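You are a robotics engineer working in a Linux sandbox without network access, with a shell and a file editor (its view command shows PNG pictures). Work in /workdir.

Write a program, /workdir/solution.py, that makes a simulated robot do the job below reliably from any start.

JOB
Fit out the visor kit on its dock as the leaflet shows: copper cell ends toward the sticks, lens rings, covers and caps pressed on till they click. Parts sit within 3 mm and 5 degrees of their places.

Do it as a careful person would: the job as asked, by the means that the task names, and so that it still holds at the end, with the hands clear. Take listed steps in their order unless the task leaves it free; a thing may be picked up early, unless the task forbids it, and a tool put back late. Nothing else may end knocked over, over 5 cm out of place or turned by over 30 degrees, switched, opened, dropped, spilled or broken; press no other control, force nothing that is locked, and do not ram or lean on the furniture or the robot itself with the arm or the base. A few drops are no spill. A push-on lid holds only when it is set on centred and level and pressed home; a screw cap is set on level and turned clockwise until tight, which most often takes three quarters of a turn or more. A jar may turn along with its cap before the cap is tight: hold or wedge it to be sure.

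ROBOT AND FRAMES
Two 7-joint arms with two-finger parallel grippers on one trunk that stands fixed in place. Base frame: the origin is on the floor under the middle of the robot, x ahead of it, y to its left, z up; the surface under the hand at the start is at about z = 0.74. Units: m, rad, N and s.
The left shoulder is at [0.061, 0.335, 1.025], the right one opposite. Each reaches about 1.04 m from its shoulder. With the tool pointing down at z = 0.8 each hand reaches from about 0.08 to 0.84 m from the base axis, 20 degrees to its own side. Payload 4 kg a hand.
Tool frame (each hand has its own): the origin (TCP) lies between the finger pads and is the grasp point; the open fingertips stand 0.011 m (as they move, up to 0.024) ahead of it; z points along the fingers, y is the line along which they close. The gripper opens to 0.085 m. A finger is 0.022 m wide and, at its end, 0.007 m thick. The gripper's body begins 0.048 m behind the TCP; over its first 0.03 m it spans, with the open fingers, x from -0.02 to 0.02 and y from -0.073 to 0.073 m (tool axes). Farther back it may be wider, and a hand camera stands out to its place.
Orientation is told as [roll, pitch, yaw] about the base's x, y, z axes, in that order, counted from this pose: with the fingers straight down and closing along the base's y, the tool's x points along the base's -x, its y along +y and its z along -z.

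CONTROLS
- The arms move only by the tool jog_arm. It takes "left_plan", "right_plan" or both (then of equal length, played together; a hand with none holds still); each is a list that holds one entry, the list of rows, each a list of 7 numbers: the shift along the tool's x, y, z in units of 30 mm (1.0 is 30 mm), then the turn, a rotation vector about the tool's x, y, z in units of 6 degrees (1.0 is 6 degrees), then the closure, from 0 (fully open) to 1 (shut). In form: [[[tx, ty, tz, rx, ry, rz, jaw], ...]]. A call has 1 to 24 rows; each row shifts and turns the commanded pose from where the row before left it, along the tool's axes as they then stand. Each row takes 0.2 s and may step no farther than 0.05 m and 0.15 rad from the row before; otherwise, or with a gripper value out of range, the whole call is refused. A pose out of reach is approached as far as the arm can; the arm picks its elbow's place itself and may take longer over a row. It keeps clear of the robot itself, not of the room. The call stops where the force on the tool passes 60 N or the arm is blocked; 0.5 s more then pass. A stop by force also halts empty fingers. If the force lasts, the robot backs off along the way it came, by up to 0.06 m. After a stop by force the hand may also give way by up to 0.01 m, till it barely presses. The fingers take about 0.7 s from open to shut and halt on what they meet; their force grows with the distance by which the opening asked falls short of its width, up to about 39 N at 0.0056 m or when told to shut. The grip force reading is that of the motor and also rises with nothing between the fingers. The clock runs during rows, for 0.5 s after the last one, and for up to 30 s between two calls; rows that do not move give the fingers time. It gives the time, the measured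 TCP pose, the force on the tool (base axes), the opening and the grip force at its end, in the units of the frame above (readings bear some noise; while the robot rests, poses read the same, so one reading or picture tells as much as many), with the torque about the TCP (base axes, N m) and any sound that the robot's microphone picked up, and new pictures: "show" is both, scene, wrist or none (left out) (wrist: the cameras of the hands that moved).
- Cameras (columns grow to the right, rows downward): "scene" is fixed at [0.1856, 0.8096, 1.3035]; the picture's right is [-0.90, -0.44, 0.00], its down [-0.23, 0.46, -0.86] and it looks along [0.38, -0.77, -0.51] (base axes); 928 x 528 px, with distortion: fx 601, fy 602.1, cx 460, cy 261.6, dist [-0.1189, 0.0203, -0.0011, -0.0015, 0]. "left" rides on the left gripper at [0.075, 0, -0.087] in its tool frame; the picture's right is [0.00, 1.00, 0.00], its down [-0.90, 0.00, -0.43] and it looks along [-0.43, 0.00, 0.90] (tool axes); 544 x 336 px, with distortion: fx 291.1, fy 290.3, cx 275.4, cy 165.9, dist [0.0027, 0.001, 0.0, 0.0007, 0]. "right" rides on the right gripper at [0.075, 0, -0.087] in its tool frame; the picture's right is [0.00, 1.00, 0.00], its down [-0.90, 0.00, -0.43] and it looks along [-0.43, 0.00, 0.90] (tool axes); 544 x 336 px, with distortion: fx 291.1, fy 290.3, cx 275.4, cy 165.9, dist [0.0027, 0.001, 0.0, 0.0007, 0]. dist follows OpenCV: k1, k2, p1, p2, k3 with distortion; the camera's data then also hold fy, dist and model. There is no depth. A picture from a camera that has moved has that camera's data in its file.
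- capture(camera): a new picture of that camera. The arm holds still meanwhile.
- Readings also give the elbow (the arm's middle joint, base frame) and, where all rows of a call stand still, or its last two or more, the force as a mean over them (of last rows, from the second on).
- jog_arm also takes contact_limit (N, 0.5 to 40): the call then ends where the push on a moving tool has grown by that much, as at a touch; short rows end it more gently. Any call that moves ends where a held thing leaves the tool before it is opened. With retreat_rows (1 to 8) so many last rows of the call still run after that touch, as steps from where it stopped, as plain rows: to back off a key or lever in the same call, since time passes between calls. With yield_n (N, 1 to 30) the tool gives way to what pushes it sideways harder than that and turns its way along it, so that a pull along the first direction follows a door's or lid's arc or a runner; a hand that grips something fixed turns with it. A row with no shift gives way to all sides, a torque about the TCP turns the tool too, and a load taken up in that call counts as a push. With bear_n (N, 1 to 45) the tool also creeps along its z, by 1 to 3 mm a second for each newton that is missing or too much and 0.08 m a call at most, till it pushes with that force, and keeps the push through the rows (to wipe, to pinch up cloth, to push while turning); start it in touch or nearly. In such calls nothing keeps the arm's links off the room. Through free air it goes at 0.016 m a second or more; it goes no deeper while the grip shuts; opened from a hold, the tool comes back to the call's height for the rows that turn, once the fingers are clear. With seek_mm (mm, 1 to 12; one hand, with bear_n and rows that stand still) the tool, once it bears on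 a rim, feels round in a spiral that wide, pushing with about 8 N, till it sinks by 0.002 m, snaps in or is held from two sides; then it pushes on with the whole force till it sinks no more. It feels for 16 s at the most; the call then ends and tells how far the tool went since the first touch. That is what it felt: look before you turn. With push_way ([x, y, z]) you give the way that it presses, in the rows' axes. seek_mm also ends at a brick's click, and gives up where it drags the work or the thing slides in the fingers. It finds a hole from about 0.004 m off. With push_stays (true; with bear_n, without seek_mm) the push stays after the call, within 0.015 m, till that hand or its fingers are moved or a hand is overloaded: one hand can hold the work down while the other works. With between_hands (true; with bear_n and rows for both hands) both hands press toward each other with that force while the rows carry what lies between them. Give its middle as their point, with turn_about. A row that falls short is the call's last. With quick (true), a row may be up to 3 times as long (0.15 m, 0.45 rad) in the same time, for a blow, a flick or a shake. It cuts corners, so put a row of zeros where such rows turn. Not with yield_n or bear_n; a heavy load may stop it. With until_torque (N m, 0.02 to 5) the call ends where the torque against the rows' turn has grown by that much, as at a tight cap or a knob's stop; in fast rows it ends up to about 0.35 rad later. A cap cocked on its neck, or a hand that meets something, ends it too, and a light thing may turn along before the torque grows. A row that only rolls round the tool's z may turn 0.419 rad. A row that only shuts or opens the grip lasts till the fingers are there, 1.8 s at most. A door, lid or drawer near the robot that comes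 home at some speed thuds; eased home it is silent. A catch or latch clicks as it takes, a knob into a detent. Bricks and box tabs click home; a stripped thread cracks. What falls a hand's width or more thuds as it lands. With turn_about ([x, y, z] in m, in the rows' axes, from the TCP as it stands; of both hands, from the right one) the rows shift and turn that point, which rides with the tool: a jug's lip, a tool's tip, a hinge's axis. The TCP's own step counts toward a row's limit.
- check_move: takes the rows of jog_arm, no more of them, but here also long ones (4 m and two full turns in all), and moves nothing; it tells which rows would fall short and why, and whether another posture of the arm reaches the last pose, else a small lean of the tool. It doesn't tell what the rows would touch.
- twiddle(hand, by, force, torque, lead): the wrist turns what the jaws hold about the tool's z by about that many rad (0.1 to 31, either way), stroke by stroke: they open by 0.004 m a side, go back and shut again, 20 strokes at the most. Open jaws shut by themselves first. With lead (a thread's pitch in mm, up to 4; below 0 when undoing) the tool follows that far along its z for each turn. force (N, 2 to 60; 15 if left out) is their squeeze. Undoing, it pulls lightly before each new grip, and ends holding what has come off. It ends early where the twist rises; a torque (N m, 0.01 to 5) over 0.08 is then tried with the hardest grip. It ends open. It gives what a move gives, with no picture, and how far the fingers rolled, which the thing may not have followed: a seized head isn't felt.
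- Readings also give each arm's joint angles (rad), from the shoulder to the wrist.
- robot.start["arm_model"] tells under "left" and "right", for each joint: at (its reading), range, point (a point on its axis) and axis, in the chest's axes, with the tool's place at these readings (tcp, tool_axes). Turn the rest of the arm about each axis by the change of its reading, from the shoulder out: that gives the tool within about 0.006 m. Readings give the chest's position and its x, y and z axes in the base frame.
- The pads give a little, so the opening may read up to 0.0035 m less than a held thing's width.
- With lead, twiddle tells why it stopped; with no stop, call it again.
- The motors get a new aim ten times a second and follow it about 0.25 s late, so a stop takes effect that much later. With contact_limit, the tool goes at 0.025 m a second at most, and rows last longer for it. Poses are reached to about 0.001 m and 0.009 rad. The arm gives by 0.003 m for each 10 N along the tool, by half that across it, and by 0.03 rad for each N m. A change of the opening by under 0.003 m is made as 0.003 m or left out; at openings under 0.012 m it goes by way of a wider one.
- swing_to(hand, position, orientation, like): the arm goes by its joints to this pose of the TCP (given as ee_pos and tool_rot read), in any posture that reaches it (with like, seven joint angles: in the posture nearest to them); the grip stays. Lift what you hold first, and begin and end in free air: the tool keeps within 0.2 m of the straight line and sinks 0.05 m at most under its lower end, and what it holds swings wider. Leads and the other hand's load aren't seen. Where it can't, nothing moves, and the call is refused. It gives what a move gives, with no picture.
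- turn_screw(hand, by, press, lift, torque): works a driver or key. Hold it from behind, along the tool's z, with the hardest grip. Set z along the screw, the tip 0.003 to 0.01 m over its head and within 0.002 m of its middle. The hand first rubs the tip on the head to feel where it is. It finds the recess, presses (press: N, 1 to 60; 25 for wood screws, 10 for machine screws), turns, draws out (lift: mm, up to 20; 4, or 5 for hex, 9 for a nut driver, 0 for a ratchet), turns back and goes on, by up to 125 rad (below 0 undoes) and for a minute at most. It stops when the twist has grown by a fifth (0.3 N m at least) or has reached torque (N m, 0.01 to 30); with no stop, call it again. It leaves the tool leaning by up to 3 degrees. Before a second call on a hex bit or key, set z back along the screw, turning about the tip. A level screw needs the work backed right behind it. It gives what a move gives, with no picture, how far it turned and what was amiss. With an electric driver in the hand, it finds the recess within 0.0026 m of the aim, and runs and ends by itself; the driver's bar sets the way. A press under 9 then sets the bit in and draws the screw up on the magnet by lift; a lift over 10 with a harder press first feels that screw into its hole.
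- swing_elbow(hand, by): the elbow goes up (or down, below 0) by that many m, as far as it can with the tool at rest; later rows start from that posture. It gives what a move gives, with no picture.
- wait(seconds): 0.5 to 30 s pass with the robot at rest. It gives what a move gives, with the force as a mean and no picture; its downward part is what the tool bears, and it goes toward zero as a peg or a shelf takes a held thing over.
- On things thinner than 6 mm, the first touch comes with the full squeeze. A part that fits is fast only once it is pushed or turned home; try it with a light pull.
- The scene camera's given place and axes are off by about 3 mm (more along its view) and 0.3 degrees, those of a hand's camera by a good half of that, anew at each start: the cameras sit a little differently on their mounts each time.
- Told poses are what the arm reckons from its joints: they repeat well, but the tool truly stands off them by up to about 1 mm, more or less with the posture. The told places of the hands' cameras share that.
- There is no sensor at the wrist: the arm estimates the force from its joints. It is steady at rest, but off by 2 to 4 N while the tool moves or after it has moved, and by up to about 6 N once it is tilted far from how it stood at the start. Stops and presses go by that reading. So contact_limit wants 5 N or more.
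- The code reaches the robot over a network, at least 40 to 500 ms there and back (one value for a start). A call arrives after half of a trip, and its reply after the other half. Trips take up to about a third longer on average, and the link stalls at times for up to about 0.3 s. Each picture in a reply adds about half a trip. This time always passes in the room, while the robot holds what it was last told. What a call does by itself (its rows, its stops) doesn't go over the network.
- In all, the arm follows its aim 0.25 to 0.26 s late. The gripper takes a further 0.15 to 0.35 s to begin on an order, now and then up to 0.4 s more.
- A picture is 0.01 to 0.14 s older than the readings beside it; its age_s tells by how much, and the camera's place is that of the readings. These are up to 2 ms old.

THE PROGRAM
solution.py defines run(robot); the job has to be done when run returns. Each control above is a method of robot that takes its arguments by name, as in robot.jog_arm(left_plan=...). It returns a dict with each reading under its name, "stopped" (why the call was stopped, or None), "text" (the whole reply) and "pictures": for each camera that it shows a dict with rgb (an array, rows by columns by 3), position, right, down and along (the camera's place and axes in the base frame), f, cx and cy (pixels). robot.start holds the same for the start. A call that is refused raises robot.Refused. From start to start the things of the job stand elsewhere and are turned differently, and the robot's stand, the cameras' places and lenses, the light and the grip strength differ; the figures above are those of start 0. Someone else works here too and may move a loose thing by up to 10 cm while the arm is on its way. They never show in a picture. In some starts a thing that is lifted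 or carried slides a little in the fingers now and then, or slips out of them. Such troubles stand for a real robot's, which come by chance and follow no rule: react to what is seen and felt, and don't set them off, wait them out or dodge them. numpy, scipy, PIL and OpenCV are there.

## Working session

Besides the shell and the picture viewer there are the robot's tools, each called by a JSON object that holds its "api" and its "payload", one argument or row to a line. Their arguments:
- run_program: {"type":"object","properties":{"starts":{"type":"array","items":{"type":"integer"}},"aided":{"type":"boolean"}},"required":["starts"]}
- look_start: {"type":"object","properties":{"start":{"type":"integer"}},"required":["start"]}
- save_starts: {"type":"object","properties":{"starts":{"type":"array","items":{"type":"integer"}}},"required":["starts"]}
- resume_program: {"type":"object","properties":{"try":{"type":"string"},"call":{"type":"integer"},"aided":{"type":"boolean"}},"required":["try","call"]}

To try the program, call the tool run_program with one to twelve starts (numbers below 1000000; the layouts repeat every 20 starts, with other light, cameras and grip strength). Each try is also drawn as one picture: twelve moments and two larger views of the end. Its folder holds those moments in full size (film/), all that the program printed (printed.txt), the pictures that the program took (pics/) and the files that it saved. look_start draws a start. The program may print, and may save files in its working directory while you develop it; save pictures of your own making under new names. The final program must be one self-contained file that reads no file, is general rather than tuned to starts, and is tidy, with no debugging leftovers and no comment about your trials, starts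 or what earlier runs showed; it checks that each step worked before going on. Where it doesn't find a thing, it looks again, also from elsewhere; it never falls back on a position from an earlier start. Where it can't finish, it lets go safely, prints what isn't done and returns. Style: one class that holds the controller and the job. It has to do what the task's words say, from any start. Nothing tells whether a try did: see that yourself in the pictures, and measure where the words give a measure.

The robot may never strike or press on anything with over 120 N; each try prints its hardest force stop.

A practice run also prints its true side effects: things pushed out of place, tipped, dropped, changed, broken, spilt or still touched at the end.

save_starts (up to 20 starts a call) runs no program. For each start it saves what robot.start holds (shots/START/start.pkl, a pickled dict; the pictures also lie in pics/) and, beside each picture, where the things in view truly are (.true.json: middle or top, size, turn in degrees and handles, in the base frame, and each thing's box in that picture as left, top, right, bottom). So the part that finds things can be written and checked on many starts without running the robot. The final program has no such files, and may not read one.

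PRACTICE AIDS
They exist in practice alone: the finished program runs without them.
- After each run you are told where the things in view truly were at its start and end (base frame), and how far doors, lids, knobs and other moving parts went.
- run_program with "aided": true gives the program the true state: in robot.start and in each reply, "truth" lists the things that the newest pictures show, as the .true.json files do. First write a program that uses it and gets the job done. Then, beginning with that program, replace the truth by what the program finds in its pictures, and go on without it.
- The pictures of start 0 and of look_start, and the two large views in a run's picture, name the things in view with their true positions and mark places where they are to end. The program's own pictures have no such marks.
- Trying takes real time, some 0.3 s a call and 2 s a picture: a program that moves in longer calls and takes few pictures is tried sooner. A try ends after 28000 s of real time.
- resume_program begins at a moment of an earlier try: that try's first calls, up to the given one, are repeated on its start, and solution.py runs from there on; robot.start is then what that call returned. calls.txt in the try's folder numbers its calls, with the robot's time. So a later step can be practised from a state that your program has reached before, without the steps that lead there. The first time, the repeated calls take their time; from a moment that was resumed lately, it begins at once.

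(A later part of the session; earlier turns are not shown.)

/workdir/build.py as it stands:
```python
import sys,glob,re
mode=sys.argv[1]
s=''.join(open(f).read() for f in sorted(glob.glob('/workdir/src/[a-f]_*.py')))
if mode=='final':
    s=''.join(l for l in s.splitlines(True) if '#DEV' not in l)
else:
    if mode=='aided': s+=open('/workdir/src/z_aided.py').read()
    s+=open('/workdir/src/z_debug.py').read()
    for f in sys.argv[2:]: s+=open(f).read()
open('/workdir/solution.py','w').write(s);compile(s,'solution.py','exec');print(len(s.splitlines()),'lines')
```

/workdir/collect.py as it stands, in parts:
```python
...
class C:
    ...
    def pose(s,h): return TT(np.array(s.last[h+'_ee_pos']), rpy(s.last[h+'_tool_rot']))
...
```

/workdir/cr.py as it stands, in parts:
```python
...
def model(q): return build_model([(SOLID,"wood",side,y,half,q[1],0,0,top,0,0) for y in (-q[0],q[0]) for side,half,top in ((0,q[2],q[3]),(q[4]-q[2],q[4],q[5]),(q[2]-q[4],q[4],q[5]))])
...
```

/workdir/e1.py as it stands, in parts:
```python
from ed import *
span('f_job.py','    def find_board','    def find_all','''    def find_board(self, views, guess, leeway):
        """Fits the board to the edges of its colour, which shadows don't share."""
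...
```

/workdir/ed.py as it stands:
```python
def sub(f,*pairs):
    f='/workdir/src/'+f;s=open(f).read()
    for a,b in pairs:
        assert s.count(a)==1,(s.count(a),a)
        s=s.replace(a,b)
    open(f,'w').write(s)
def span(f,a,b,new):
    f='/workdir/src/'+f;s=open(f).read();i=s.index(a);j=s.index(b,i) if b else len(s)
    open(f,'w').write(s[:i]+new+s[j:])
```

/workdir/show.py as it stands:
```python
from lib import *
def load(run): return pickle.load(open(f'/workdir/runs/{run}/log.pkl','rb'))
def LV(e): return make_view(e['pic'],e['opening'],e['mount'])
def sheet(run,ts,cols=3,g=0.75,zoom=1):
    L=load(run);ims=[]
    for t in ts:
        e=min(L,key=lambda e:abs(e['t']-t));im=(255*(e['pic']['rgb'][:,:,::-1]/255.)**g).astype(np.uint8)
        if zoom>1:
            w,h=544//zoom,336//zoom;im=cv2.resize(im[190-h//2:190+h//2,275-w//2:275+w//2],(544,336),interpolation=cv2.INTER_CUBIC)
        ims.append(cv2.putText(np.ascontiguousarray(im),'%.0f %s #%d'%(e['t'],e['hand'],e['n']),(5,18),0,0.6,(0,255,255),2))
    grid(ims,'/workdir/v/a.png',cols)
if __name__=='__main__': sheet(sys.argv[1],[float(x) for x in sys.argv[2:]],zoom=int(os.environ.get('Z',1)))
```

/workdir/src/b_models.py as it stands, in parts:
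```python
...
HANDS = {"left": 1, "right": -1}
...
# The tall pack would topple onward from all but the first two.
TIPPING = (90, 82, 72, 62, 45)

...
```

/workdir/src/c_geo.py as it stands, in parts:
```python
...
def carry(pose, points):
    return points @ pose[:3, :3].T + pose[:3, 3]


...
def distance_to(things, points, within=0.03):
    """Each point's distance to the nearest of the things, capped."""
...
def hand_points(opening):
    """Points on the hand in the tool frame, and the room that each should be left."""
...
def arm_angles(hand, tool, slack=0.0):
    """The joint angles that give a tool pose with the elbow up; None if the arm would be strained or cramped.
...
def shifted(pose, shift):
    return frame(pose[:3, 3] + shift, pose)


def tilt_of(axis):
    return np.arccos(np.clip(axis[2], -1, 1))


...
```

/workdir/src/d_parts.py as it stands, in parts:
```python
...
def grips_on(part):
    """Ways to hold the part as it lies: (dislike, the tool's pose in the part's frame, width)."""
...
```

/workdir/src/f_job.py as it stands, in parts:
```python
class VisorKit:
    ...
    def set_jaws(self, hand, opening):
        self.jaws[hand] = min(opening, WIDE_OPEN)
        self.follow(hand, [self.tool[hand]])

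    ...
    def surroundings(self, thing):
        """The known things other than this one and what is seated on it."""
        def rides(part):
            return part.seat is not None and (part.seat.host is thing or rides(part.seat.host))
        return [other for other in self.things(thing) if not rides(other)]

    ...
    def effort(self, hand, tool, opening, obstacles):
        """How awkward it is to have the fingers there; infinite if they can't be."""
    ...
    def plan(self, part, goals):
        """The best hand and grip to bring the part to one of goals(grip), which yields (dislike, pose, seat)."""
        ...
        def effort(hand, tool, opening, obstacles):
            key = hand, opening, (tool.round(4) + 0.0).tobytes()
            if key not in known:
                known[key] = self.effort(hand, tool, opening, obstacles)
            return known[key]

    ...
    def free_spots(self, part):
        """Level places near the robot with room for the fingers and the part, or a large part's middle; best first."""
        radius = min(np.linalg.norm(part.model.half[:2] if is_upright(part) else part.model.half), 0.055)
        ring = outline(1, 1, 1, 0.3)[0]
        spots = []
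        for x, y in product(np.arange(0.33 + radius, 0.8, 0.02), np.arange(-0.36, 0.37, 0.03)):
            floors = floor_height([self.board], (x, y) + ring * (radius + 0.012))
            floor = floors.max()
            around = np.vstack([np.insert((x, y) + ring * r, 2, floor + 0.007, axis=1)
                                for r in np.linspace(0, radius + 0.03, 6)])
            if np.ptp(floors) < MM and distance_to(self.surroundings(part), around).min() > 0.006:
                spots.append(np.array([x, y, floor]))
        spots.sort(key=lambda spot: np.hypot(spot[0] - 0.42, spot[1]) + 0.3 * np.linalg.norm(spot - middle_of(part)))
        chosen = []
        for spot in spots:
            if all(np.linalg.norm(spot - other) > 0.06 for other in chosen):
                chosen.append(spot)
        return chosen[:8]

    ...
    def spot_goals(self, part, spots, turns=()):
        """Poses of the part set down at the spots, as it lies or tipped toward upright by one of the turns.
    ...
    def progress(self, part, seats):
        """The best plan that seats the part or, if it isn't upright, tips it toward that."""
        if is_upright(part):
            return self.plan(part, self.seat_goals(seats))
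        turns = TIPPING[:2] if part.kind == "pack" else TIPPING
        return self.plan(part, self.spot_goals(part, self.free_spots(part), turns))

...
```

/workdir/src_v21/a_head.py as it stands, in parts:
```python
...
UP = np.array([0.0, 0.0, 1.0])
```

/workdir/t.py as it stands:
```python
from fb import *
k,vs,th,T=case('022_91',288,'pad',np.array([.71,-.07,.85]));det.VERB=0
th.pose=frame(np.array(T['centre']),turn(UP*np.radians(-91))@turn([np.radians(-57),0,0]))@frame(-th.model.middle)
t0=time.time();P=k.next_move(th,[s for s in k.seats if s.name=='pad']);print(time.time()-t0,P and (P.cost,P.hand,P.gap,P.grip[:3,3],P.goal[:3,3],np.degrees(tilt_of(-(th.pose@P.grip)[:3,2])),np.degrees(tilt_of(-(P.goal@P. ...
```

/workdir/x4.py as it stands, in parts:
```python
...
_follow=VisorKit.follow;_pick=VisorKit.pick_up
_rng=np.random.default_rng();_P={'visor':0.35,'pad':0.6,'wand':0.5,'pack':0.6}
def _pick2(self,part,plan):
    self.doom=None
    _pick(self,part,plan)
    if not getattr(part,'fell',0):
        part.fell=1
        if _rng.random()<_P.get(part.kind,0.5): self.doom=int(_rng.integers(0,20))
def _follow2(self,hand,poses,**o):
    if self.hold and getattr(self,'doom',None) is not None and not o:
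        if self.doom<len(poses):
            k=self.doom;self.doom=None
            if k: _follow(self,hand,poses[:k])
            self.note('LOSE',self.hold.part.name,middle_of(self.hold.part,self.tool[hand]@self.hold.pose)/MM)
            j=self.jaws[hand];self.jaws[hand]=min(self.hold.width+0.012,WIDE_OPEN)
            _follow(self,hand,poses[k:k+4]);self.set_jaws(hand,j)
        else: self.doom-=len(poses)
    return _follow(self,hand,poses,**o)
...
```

```bash
cd /workdir && sed -i 's/TIPPING = (90, 82, 72, 62, 45)/TIPPING = (90, 82, 72, 62, 53)/' src/b_models.py && cat >> t.py <<'E'
around=[*k.room,*k.surroundings(th)];S=k.free_spots(th);G=k.spot_goals(th,S)
for dis,g,w in grips_on(th):
    tool=th.pose@g
    if tilt_of(-tool[:3,2])<.2:
        pts,m=hand_points(round(w+.008,3));room=(distance_to([th,*around],carry(tool,pts),.012)-m).min()
        print(g[:3,3]*1000,'lean %.0f'%np.degrees(tilt_of(-tool[:3,2])),[(round(k.effort(h,tool,w+.008,[th,*around]),1),arm_angles(h,tool) is not None,arm_angles(h,shifted(tool,UP*.12)) is not None) for h in HANDS],'%.1f'%(room*1000),len(list(G(g))),min([k.effort(h,p@g,w+.006,around) for _,p,_ in G(g) for h in HANDS]))
E
python3 t.py | sed 's/np.float64//g'
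```

```text
1.0610058307647705 None
[ 80.5  -11.42  32.03] lean 1 [(inf, False, False), (inf, False, False)] 2.7 14 inf
[ 80.5  -10.39  33.5 ] lean 8 [(inf, False, False), (inf, False, False)] 2.8 14 inf
[ 80.5  -10.39  33.5 ] lean 8 [(inf, False, False), ((1.2), True, True)] 2.8 14 1.5579471137044583
[ 80.5  -11.42  32.03] lean 1 [(inf, False, False), ((0.9), True, True)] 2.7 14 inf
[-80.5  -11.42  32.03] lean 1 [((1.7), True, True), (inf, True, False)] 2.7 14 inf
[-80.5  -10.39  33.5 ] lean 8 [(inf, False, False), (inf, False, False)] 2.8 14 inf
[-80.5  -10.39  33.5 ] lean 8 [(inf, False, False), (inf, False, False)] 2.8 14 1.5579471137044565
[-80.5  -11.42  32.03] lean 1 [((1.3), True, True), (inf, True, False)] 2.7 14 1.9525996954518736
```

```bash
cd /workdir && head -4 t.py > t2.py && cat >> t2.py <<'E'
for s in k.free_spots(th):
    P=k.plan(th,k.spot_goals(th,[s]))
    if P:
        there,th.pose=th.pose,P.goal;O=k.progress(th,[s for s in k.seats if s.name=='pad']);th.pose=there
    print(s,P and (P.cost,P.hand,P.goal[:2,0],O and O.cost))
E
python3 t2.py
```

```text
1.0677316188812256 None
[0.39 0.   0.74] None
[ 0.39 -0.06  0.74] None
[0.39 0.06 0.74] None
[0.39 0.12 0.74] None
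[0.39 0.18 0.74] None
[0.39 0.24 0.74] None
[ 0.39 -0.33  0.74] None
```

```bash
cd /workdir && python3 - <<'E'
from ed import *
sub('f_job.py',("else part.model.half), 0.055)","else part.model.half), 0.044)"),("radius + 0.03, 6)])","radius + 0.027, 6)])"),("np.arange(0.33 + radius, 0.8, 0.02)","np.arange(0.33 + radius, 0.82, 0.015)"),("return chosen[:8]","return chosen[:10]"))
E
python3 t2.py
```

```text
1.754286527633667 (np.float64(3.3017588898322545), 'right', 0.014, array([ 0.08, -0.01,  0.03]), array([0.4 , 0.24, 0.74]), np.float64(0.9999999999984421), np.float64(55.99999999999999))
[0.4  0.   0.74] None
[ 0.4  -0.06  0.74] None
[0.4  0.06 0.74] None
[0.4  0.12 0.74] None
[ 0.37 -0.12  0.74] None
[0.4  0.18 0.74] None
[ 0.73 -0.03  0.75] None
[0.73 0.03 0.75] None
[ 0.73 -0.09  0.75] None
[0.4  0.24 0.74] (np.float64(3.3017588898322545), 'right', array([-0.5 , -0.87]), np.float64(1.21905739524772))
```

```bash
cd /workdir && python3 - <<'E'
s=open('x4.py').read()
s=s.replace("_follow(self,hand,poses[k:k+4]);self.set_jaws(hand,j)","_follow(self,hand,poses[k:k+4] if _rng.random()<0.3 else [self.tool[hand]]);self.set_jaws(hand,j)").replace("_rng.integers(0,20)","_rng.integers(3,18)").replace("_P.get(part.kind,0.5)","_P.get(part.kind,0.6)").replace("'visor':0.35,'pad':0.6","'visor':0.3,'pad':0.4")
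open('x4.py','w').write(s)
E
python3 build.py debug x4.py; cp -r src src_v23
```

```text
1768 lines
```

{"api": "run_program", "payload": {
  "starts": [104,106,109,111,105,108],
  "aided": true
}}

```text
start 104: the program ran to its end; ended at 3197 s after 1404 calls; force stops 0; side effects: none; picture: runs/023_start104/film.png
truly, at the start (base frame, m): charging dock middle [0.623, -0.008, 0.761], turned -91.0 degrees; trial visor middle [0.785, 0.094, 0.777], turned -91.0 degrees; face pad middle [0.781, -0.121, 0.762], turned -91.0 degrees; power pack middle [0.718, -0.333, 0.773], turned 94.0 degrees; control wand middle [0.606, 0.217, 0.764], turned -93.0 degrees; battery cell middle [0.759, 0.308, 0.756], turned -103.0 degrees; control wand middle [0.537, -0.209, 0.765], turned 89.0 degrees; battery cell middle [0.625, -0.367, 0.756], turned 150.0 degrees; blue lens ring middle [0.731, -0.26, 0.756], turned -91.0 degrees; cell cover middle [0.594, 0.338, 0.755], turned 59.0 degrees; stick cap middle [0.842, 0.222, 0.756], turned 174.0 degrees; red lens ring middle [0.848, 0.346, 0.753], turned 105.0 degrees; cell cover middle [0.538, -0.3, 0.755], turned 3.0 degrees; stick cap middle [0.776, -0.377, 0.756], turned -102.0 degrees
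truly, at the end (base frame, m): charging dock middle [0.625, -0.008, 0.761], turned -91.0 degrees; trial visor middle [0.647, -0.009, 0.791], turned -92.0 degrees; face pad middle [0.647, -0.009, 0.822], turned -92.0 degrees; power pack middle [0.647, -0.145, 0.806], turned 94.0 degrees; control wand middle [0.628, 0.122, 0.778], turned -91.0 degrees; control wand middle [0.622, -0.139, 0.778], turned -91.0 degrees; blue lens ring middle [0.65, 0.023, 0.819], turned 180.0 degrees; cell cover middle [0.6, 0.123, 0.789], turned 89.0 degrees; stick cap middle [0.67, 0.121, 0.793], turned 50.0 degrees; red lens ring middle [0.648, -0.041, 0.819], turned 30.0 degrees; cell cover middle [0.594, -0.138, 0.789], turned 89.0 degrees
Not done: pack.
real 4089

start 106: the program ran to its end; ended at 2326 s after 1075 calls; force stops 0; side effects: none; picture: runs/023_start106/film.png
truly, at the start (base frame, m): charging dock middle [0.494, 0.094, 0.759], turned 7.0 degrees; trial visor middle [0.732, 0.127, 0.777], turned -90.0 degrees; face pad middle [0.732, -0.088, 0.762], turned -90.0 degrees; power pack middle [0.692, -0.256, 0.773], turned 27.0 degrees; control wand middle [0.542, 0.271, 0.764], turned -174.0 degrees; battery cell middle [0.696, 0.386, 0.756], turned -106.0 degrees; control wand middle [0.569, -0.102, 0.764], turned 70.0 degrees; battery cell middle [0.623, -0.198, 0.756], turned 35.0 degrees; blue lens ring middle [0.7, -0.355, 0.754], turned 78.0 degrees; cell cover middle [0.512, 0.398, 0.754], turned -39.0 degrees; stick cap middle [0.584, -0.03, 0.756], turned -124.0 degrees; red lens ring middle [0.626, 0.283, 0.756], turned 41.0 degrees; cell cover middle [0.519, -0.352, 0.754], turned -143.0 degrees; stick cap middle [0.519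, -0.194, 0.756], turned -167.0 degrees; visor kit board middle [0.64, 0.022, 0.75], turned -90.0 degrees
truly, at the end (base frame, m): charging dock middle [0.495, 0.095, 0.759], turned 6.0 degrees; trial visor middle [0.493, 0.118, 0.79], turned 6.0 degrees; face pad middle [0.732, -0.088, 0.762], turned -90.0 degrees; power pack middle [0.692, -0.256, 0.773], turned 27.0 degrees; control wand middle [0.542, 0.271, 0.764], turned -174.0 degrees; battery cell middle [0.697, 0.386, 0.756], turned -106.0 degrees; control wand middle [0.569, -0.102, 0.764], turned 70.0 degrees; battery cell middle [0.623, -0.198, 0.756], turned 35.0 degrees; blue lens ring middle [0.46, 0.116, 0.816], turned 21.0 degrees; cell cover middle [0.512, 0.399, 0.753], turned -38.0 degrees; stick cap middle [0.584, -0.03, 0.756], turned -124.0 degrees; red lens ring middle [0.536, 0.187, 0.773], turned -56.0 degrees; cell cover middle [0.519, -0.352, 0.754], turned -143.0 degrees; stick cap middle [0.519, -0.194, 0.756], turned -167.0 degrees
Not done: red ring, pad, wand, wand, cell, cell, cover, cover, cap, cap, pack.
real 3205

start 109: the program ran to its end; ended at 1368 s after 697 calls; force stops 0; side effects: none; picture: runs/023_start109/film.png
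truly, at the start (base frame, m): charging dock middle [0.482, -0.041, 0.759], turned -3.0 degrees; trial visor middle [0.732, 0.077, 0.777], turned -90.0 degrees; face pad middle [0.732, -0.138, 0.762], turned -90.0 degrees; power pack middle [0.788, -0.316, 0.773], turned 163.0 degrees; control wand middle [0.506, 0.273, 0.764], turned -81.0 degrees; battery cell middle [0.79, 0.268, 0.756], turned 116.0 degrees; control wand middle [0.565, -0.25, 0.764], turned -86.0 degrees; battery cell middle [0.578, -0.354, 0.756], turned -15.0 degrees; blue lens ring middle [0.685, -0.278, 0.756], turned -90.0 degrees; cell cover middle [0.594, 0.35, 0.753], turned 141.0 degrees; stick cap middle [0.511, 0.191, 0.756], turned 140.0 degrees; red lens ring middle [0.699, 0.325, 0.756], turned -5.0 degrees; cell cover middle [0.5, -0.35, 0.755], turned -141.0 degrees; stick cap middle [0.678, -0.394, 0.756], turned -21.0 degrees; visor kit board middle [0.64, -0.028, 0.75], turned -90.0 degrees
truly, at the end (base frame, m): charging dock middle [0.483, -0.041, 0.759], turned -3.0 degrees; trial visor middle [0.482, -0.02, 0.789], turned -3.0 degrees; face pad middle [0.48, -0.02, 0.82], turned -3.0 degrees; power pack middle [0.479, -0.094, 0.785], turned 177.0 degrees; control wand middle [0.353, -0.035, 0.771], turned -3.0 degrees; blue lens ring middle [0.449, -0.016, 0.815], turned -93.0 degrees; cell cover middle [0.351, -0.063, 0.781], turned -3.0 degrees; red lens ring middle [0.512, -0.019, 0.818], turned 18.0 degrees; cell cover middle [0.609, -0.076, 0.792], turned -3.0 degrees; stick cap middle [0.354, 0.006, 0.785], turned 14.0 degrees
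The kit is fitted out.
real 1922

start 111: the program ran to its end; ended at 1935 s after 980 calls; force stops 0; side effects: none; picture: runs/023_start111/film.png
truly, at the start (base frame, m): charging dock middle [0.572, 0.022, 0.761], turned -90.0 degrees; trial visor middle [0.732, 0.127, 0.777], turned -90.0 degrees; face pad middle [0.732, -0.088, 0.762], turned -90.0 degrees; power pack middle [0.746, -0.313, 0.773], turned -162.0 degrees; control wand middle [0.587, 0.241, 0.764], turned -97.0 degrees; battery cell middle [0.599, 0.32, 0.756], turned 46.0 degrees; control wand middle [0.483, -0.198, 0.764], turned 98.0 degrees; battery cell middle [0.623, -0.226, 0.756], turned -134.0 degrees; blue lens ring middle [0.718, -0.224, 0.756], turned 9.0 degrees; cell cover middle [0.486, 0.34, 0.754], turned 56.0 degrees; stick cap middle [0.734, 0.278, 0.756], turned -135.0 degrees; red lens ring middle [0.777, 0.36, 0.756], turned -113.0 degrees; cell cover middle [0.508, -0.345, 0.755], turned 40.0 degrees; stick cap middle [0.574, -0.347, 0.756], turned 12.0 degrees; visor kit board middle [0.64, 0.022, 0.75], turned -90.0 degrees
truly, at the end (base frame, m): 
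Not done: pad, wand, wand, cell, cell, cover, cover, cap, cap, pack.
real 2814

start 105: the program ran to its end; ended at 1507 s after 781 calls; force stops 0; side effects: none; picture: runs/023_start105/film.png
truly, at the start (base frame, m): charging dock middle [0.563, 0.068, 0.761], turned -91.0 degrees; trial visor middle [0.724, 0.171, 0.777], turned -91.0 degrees; face pad middle [0.722, -0.044, 0.762], turned -91.0 degrees; power pack middle [0.649, -0.338, 0.755], turned -41.0 degrees; control wand middle [0.532, 0.342, 0.764], turned 174.0 degrees; battery cell middle [0.583, 0.487, 0.747], turned -74.0 degrees; control wand middle [0.554, -0.154, 0.764], turned -87.0 degrees; battery cell middle [0.6, -0.23, 0.756], turned -73.0 degrees; blue lens ring middle [0.674, -0.183, 0.756], turned -91.0 degrees; cell cover middle [0.78, 0.342, 0.755], turned -76.0 degrees; stick cap middle [0.64, 0.347, 0.756], turned 175.0 degrees; red lens ring middle [0.682, 0.431, 0.756], turned -81.0 degrees; cell cover middle [0.766, -0.251, 0.755], turned -148.0 degrees; stick cap middle [0.591, -0.313, 0.749], turned 0.0 degrees; visor kit board middle [0.631, 0.067, 0.75], turned -91.0 degrees
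truly, at the end (base frame, m): charging dock middle [0.565, 0.068, 0.761], turned -91.0 degrees; trial visor middle [0.587, 0.068, 0.791], turned -91.0 degrees; face pad middle [0.587, 0.068, 0.822], turned -91.0 degrees; power pack middle [0.512, 0.069, 0.787], turned 90.0 degrees; control wand middle [0.567, 0.197, 0.778], turned -91.0 degrees; control wand middle [0.563, -0.063, 0.778], turned -91.0 degrees; blue lens ring middle [0.589, 0.1, 0.819], turned -166.0 degrees; cell cover middle [0.539, 0.197, 0.789], turned -90.0 degrees; stick cap middle [0.609, 0.197, 0.793], turned 164.0 degrees; red lens ring middle [0.588, 0.036, 0.819], turned -106.0 degrees; cell cover middle [0.535, -0.062, 0.789], turned -90.0 degrees
The kit is fitted out.
real 1949

start 108: the program ran to its end; ended at 1982 s after 995 calls; force stops 0; side effects: none; picture: runs/023_start108/film.png
truly, at the start (base frame, m): charging dock middle [0.561, -0.017, 0.761], turned -89.0 degrees; trial visor middle [0.72, 0.09, 0.777], turned -89.0 degrees; face pad middle [0.722, -0.125, 0.762], turned -89.0 degrees; power pack middle [0.789, -0.426, 0.75], turned -153.0 degrees; control wand middle [0.509, 0.201, 0.764], turned -88.0 degrees; battery cell middle [0.514, 0.336, 0.756], turned -116.0 degrees; control wand middle [0.6, -0.242, 0.764], turned -90.0 degrees; battery cell middle [0.636, -0.296, 0.756], turned -82.0 degrees; blue lens ring middle [0.709, -0.317, 0.756], turned -11.0 degrees; cell cover middle [0.729, 0.344, 0.755], turned -144.0 degrees; stick cap middle [0.623, 0.227, 0.756], turned 104.0 degrees; red lens ring middle [0.727, 0.246, 0.756], turned -64.0 degrees; cell cover middle [0.542, -0.292, 0.755], turned -88.0 degrees; stick cap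 middle [0.608, -0.34, 0.756], turned 6.0 degrees; visor kit board middle [0.629, -0.016, 0.75], turned -89.0 degrees; visor kit leaflet middle [0.908, 0.014, 0.873], turned -93.0 degrees
truly, at the end (base frame, m): charging dock middle [0.561, -0.017, 0.761], turned -89.0 degrees; trial visor middle [0.583, -0.017, 0.791], turned -90.0 degrees; face pad middle [0.583, -0.018, 0.822], turned -90.0 degrees; power pack middle [0.789, -0.426, 0.75], turned -153.0 degrees; control wand middle [0.559, 0.113, 0.778], turned -89.0 degrees; battery cell middle [0.514, 0.336, 0.756], turned -116.0 degrees; control wand middle [0.55, 0.171, 0.771], turned -89.0 degrees; battery cell middle [0.636, -0.296, 0.756], turned -82.0 degrees; blue lens ring middle [0.585, 0.015, 0.819], turned 146.0 degrees; cell cover middle [0.729, 0.344, 0.755], turned -144.0 degrees; stick cap middle [0.623, 0.227, 0.756], turned 104.0 degrees; cell cover middle [0.542, -0.292, 0.755], turned -88.0 degrees; stick cap middle [0.609, -0.341, 0.756], turned 6.0 degrees
Not done: wand, cell, cell, cover, cover, cap, cap, pack.
real 2247
```

```bash
cd /workdir && python3 ls_.py 023 | cut -c1-260; grep -c leant runs/023*/texts.txt | tr '\n' ' '
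```

```text
== 023_start104
244 red ring [ 0.64 -0.    0.88] ([0.634, -0.005, 0.83], 9) 
404 wand [ 0.56 -0.11  0.89] ([0.481, -0.076, 0.753], 176) down*2
791 cell [ 0.6  -0.24  0.84] ([0.602, -0.234, 0.756], 77) 
1133 cap [ 0.73 -0.32  0.83] ([0.773, -0.328, 0.758], 90) down
1386 pack [ 0.64 -0.19  0.88] ([0.647, -0.145, 0.806], 49) 1425!no grip on pack*15
== 023_start105
202 red ring [0.65 0.33 0.81] ([0.647, 0.334, 0.763], 19) 
466 wand [ 0.56 -0.1   0.84] ([0.562, -0.062, 0.778], 0) 
762 cover [0.54 0.22 0.83] ([0.537, 0.197, 0.79], 0) 
920 cap [ 0.57 -0.28  0.81] ([0.552, -0.321, 0.747], 0) 
1064 cap [0.59 0.2  0.84] ([0.589, 0.197, 0.79], 0) 
1210 pack [ 0.52 -0.16  0.83] ([0.517, -0.154, 0.759], 90) 1298!right hand was stopped on its way: stopp; down*2
== 023_start106
143 blue ring [ 0.5  -0.05  0.86] ([0.495, -0.042, 0.756], 0) 
270 red ring [0.55 0.21 0.84] ([0.536, 0.187, 0.773], 120) 425!red ring is nowhere to be seen*15
== 023_start108
135 blue ring [ 0.57 -0.07  0.86] ([0.571, -0.074, 0.822], 18) 
245 red ring [0.61 0.09 0.85] ([0.628, 0.12, 0.78], 180) down*2
510 wand [0.56 0.14 0.87] ([0.55, 0.172, 0.772], 41) 706!wand is not where it was; 752!no grip on wand*13
== 023_start109
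147 blue ring [ 0.47 -0.06  0.88] ([0.47, -0.065, 0.821], 2) 
339 pad [ 0.61 -0.1   0.86] ([0.613, -0.104, 0.796], 26) 
494 wand [ 0.58 -0.05  0.87] ([0.598, -0.05, 0.789], 14) 
663 cell [0.72 0.1  0.84] ([0.723, 0.098, 0.756], 3) 
866 cover [ 0.53 -0.3   0.8 ] ([0.526, -0.301, 0.755], 0) 
982 cover [0.53 0.28 0.79] ([0.529, 0.274, 0.755], 0) 1231!pack slipped out of fingers
== 023_start111
138 blue ring [0.56 0.   0.88] ([0.475, 0.02, 0.762], 132) down*2
394 red ring [ 0.6  -0.01  0.82] ([0.597, -0.01, 0.819], 0) 
423 pad [0.54 0.02 0.89] 458!no grip on pad*15
runs/023_start104/texts.txt:0 runs/023_start105/texts.txt:2 runs/023_start106/texts.txt:0 runs/023_start108/texts.txt:0 runs/023_start109/texts.txt:0 runs/023_start111/texts.txt:0 
```

```bash
cd /workdir && python3 - <<'E'
import re
T=open('runs/023_start105/texts.txt').read().split('\n# ')
hit=[i for i,b in enumerate(T) if 'leant' in b]
for b in T[hit[0]-4:hit[0]+2]: print(re.sub(r'\s+',' ',b)[:520])
E
grep -v "refine\|cand\|peak\|FOUND" runs/023_start105/notes.txt | awk '$1>1205 && $1<1300' | cut -c1-200;  grep "pad" runs/023_start111/notes.txt | grep -v "refine\|cand" | awk '$1>420 && $1<500' | cut -c1-130; python3 ms.py 023_104:1412 023_106:290 023_108:525 023_111:435 023_111:438 023_105:1290
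```

```text
669 capture {'camera': 'right'} [] taken
670 jog_arm {'right_plan': 9, 'contact_limit': 8} [('r', [0.5175, -0.1511, 0.7716], [-0.9, 2.3, 4.5], 0.0851, -0.0699)] t: 1292.4
671 jog_arm {'right_plan': 1} [('r', [0.5174, -0.1511, 0.7717], [-0.7, 1.8, 4.9], 0.07, -0.0699)] t: 1294.0
672 jog_arm {'right_plan': 3} [('r', [0.5168, -0.1517, 0.7959], [1.8, 1.5, 0.0], 0.07, -0.0791)] t: 1295.3
673 jog_arm {'right_plan': 11} [('r', [0.5383, -0.1879, 0.7999], [1.0, -0.9, -1.4], 0.07, -0.4859)] t: 1298.3 the right upper arm leant on something, up to 36 N stops so far: 1 stopped in row 11 (right hand): the arm was blocked (upper arm on something outside); the commanded pose is now the measured one
674 jog_arm {'right_plan': 4} [('r', [0.538, -0.1885, 0.8456], [0.4, 4.3, -3.3], 0.07, -0.474)] t: 1299.8 the right upper arm leant on something, up to 22 N stops so far: 1
1210 LOSE pack [ 518.95 -160.08  830.3 ]
1213 TROUBLE the pack slipped out of the fingers
1247 plan pack right 4.57 0.014 False 34.0 48.0
1276 relocated pack 0.99 [-0.04  1.02  0.15] [-0. -1.  0.]
1290 hover pack 0.97
1294 gripped 0.07 43.6 [-0.7, 1.8, 4.9] [0.49 0.41 0.62]
1298 TROUBLE the right hand was stopped on its way: stopped in row 11 (right hand): the arm was blocked (upper arm on something outside); the commanded pose is now the measured one
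423 LOSE pad [538.65  21.8  891.29]
426 TROUBLE the pad slipped out of the fingers
458 FOUND pad 0.55 [407.13  43.91 752.68] [ 0. -0. -1.]
458 TROUBLE no grip on the pad
```

View /workdir/v/a.png

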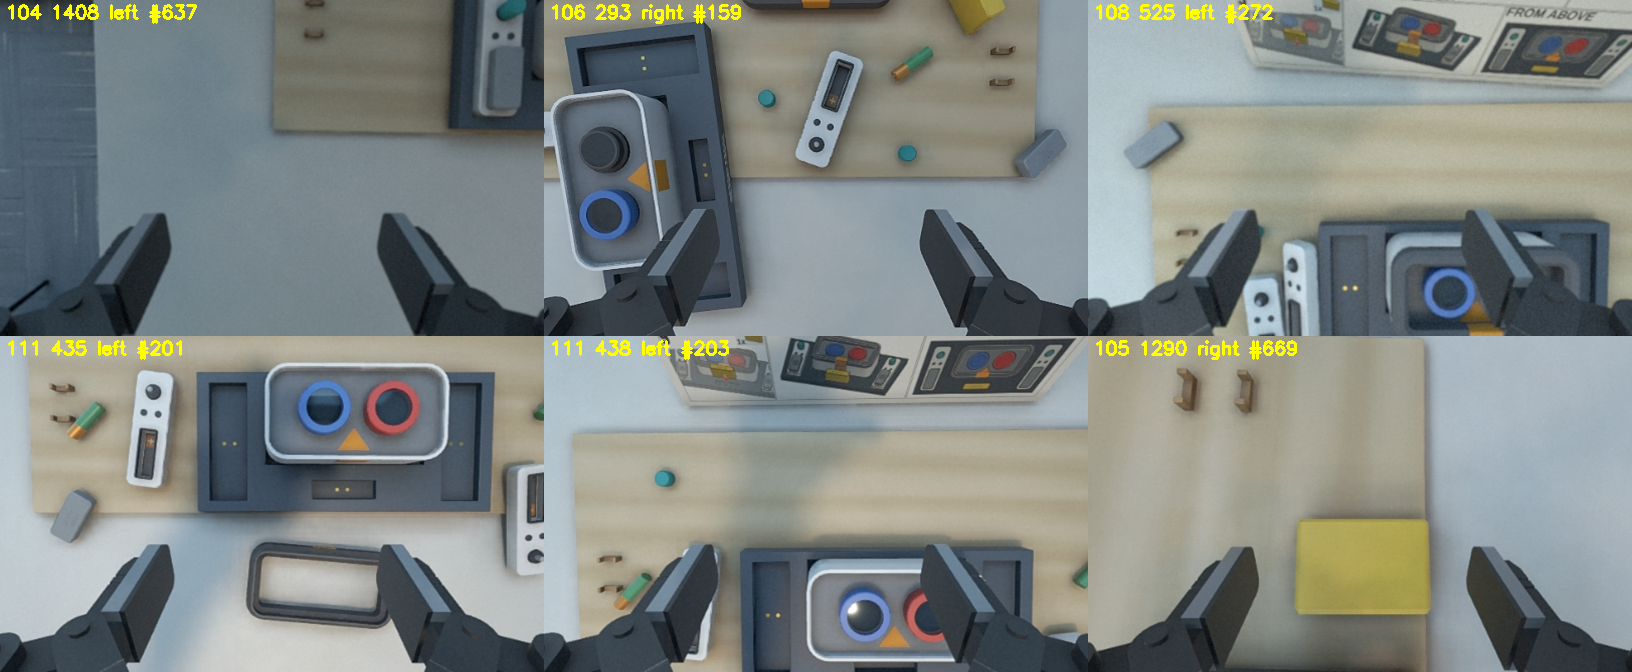

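```bash
cd /workdir && R=023 VERB=1 python3 fb.py 023_106:270 | grep "cand\|023" | sort -k5 -n -r | head -5 | cut -c1-110; cp v/a.png v/b.png;  R=023 python3 fb.py 023_104:1386; python3 - <<'E'
import cv2,numpy as np
a,b=cv2.imread('v/a.png'),cv2.imread('v/b.png');w=max(a.shape[1],b.shape[1])
cv2.imwrite('v/a.png',np.vstack([np.pad(x,((0,0),(0,w-x.shape[1]),(0,0))) for x in (b,a)])[::4*0+1,:])
E
```

```text
  cand red ring 0.32 0.21 [535.78 192.31 777.04] [ 0.05 -0.04 -1.  ]
  cand red ring 0.34 0.2 [536.34 189.21 777.  ] [-0.06 -0.03  1.  ]
  cand red ring 0.31 0.2 [535.81 192.37 777.03] [ 0.06 -0.02 -1.  ]
  cand red ring 0.31 0.2 [535.7  192.32 777.07] [ 0.06 -0.03 -1.  ]
  cand red ring 0.35 0.19 [536.23 189.23 777.03] [ 0.02 -0.06  1.  ]
023_104:1386 pack 0.57 err 3 tilt 50/49 26s 
```

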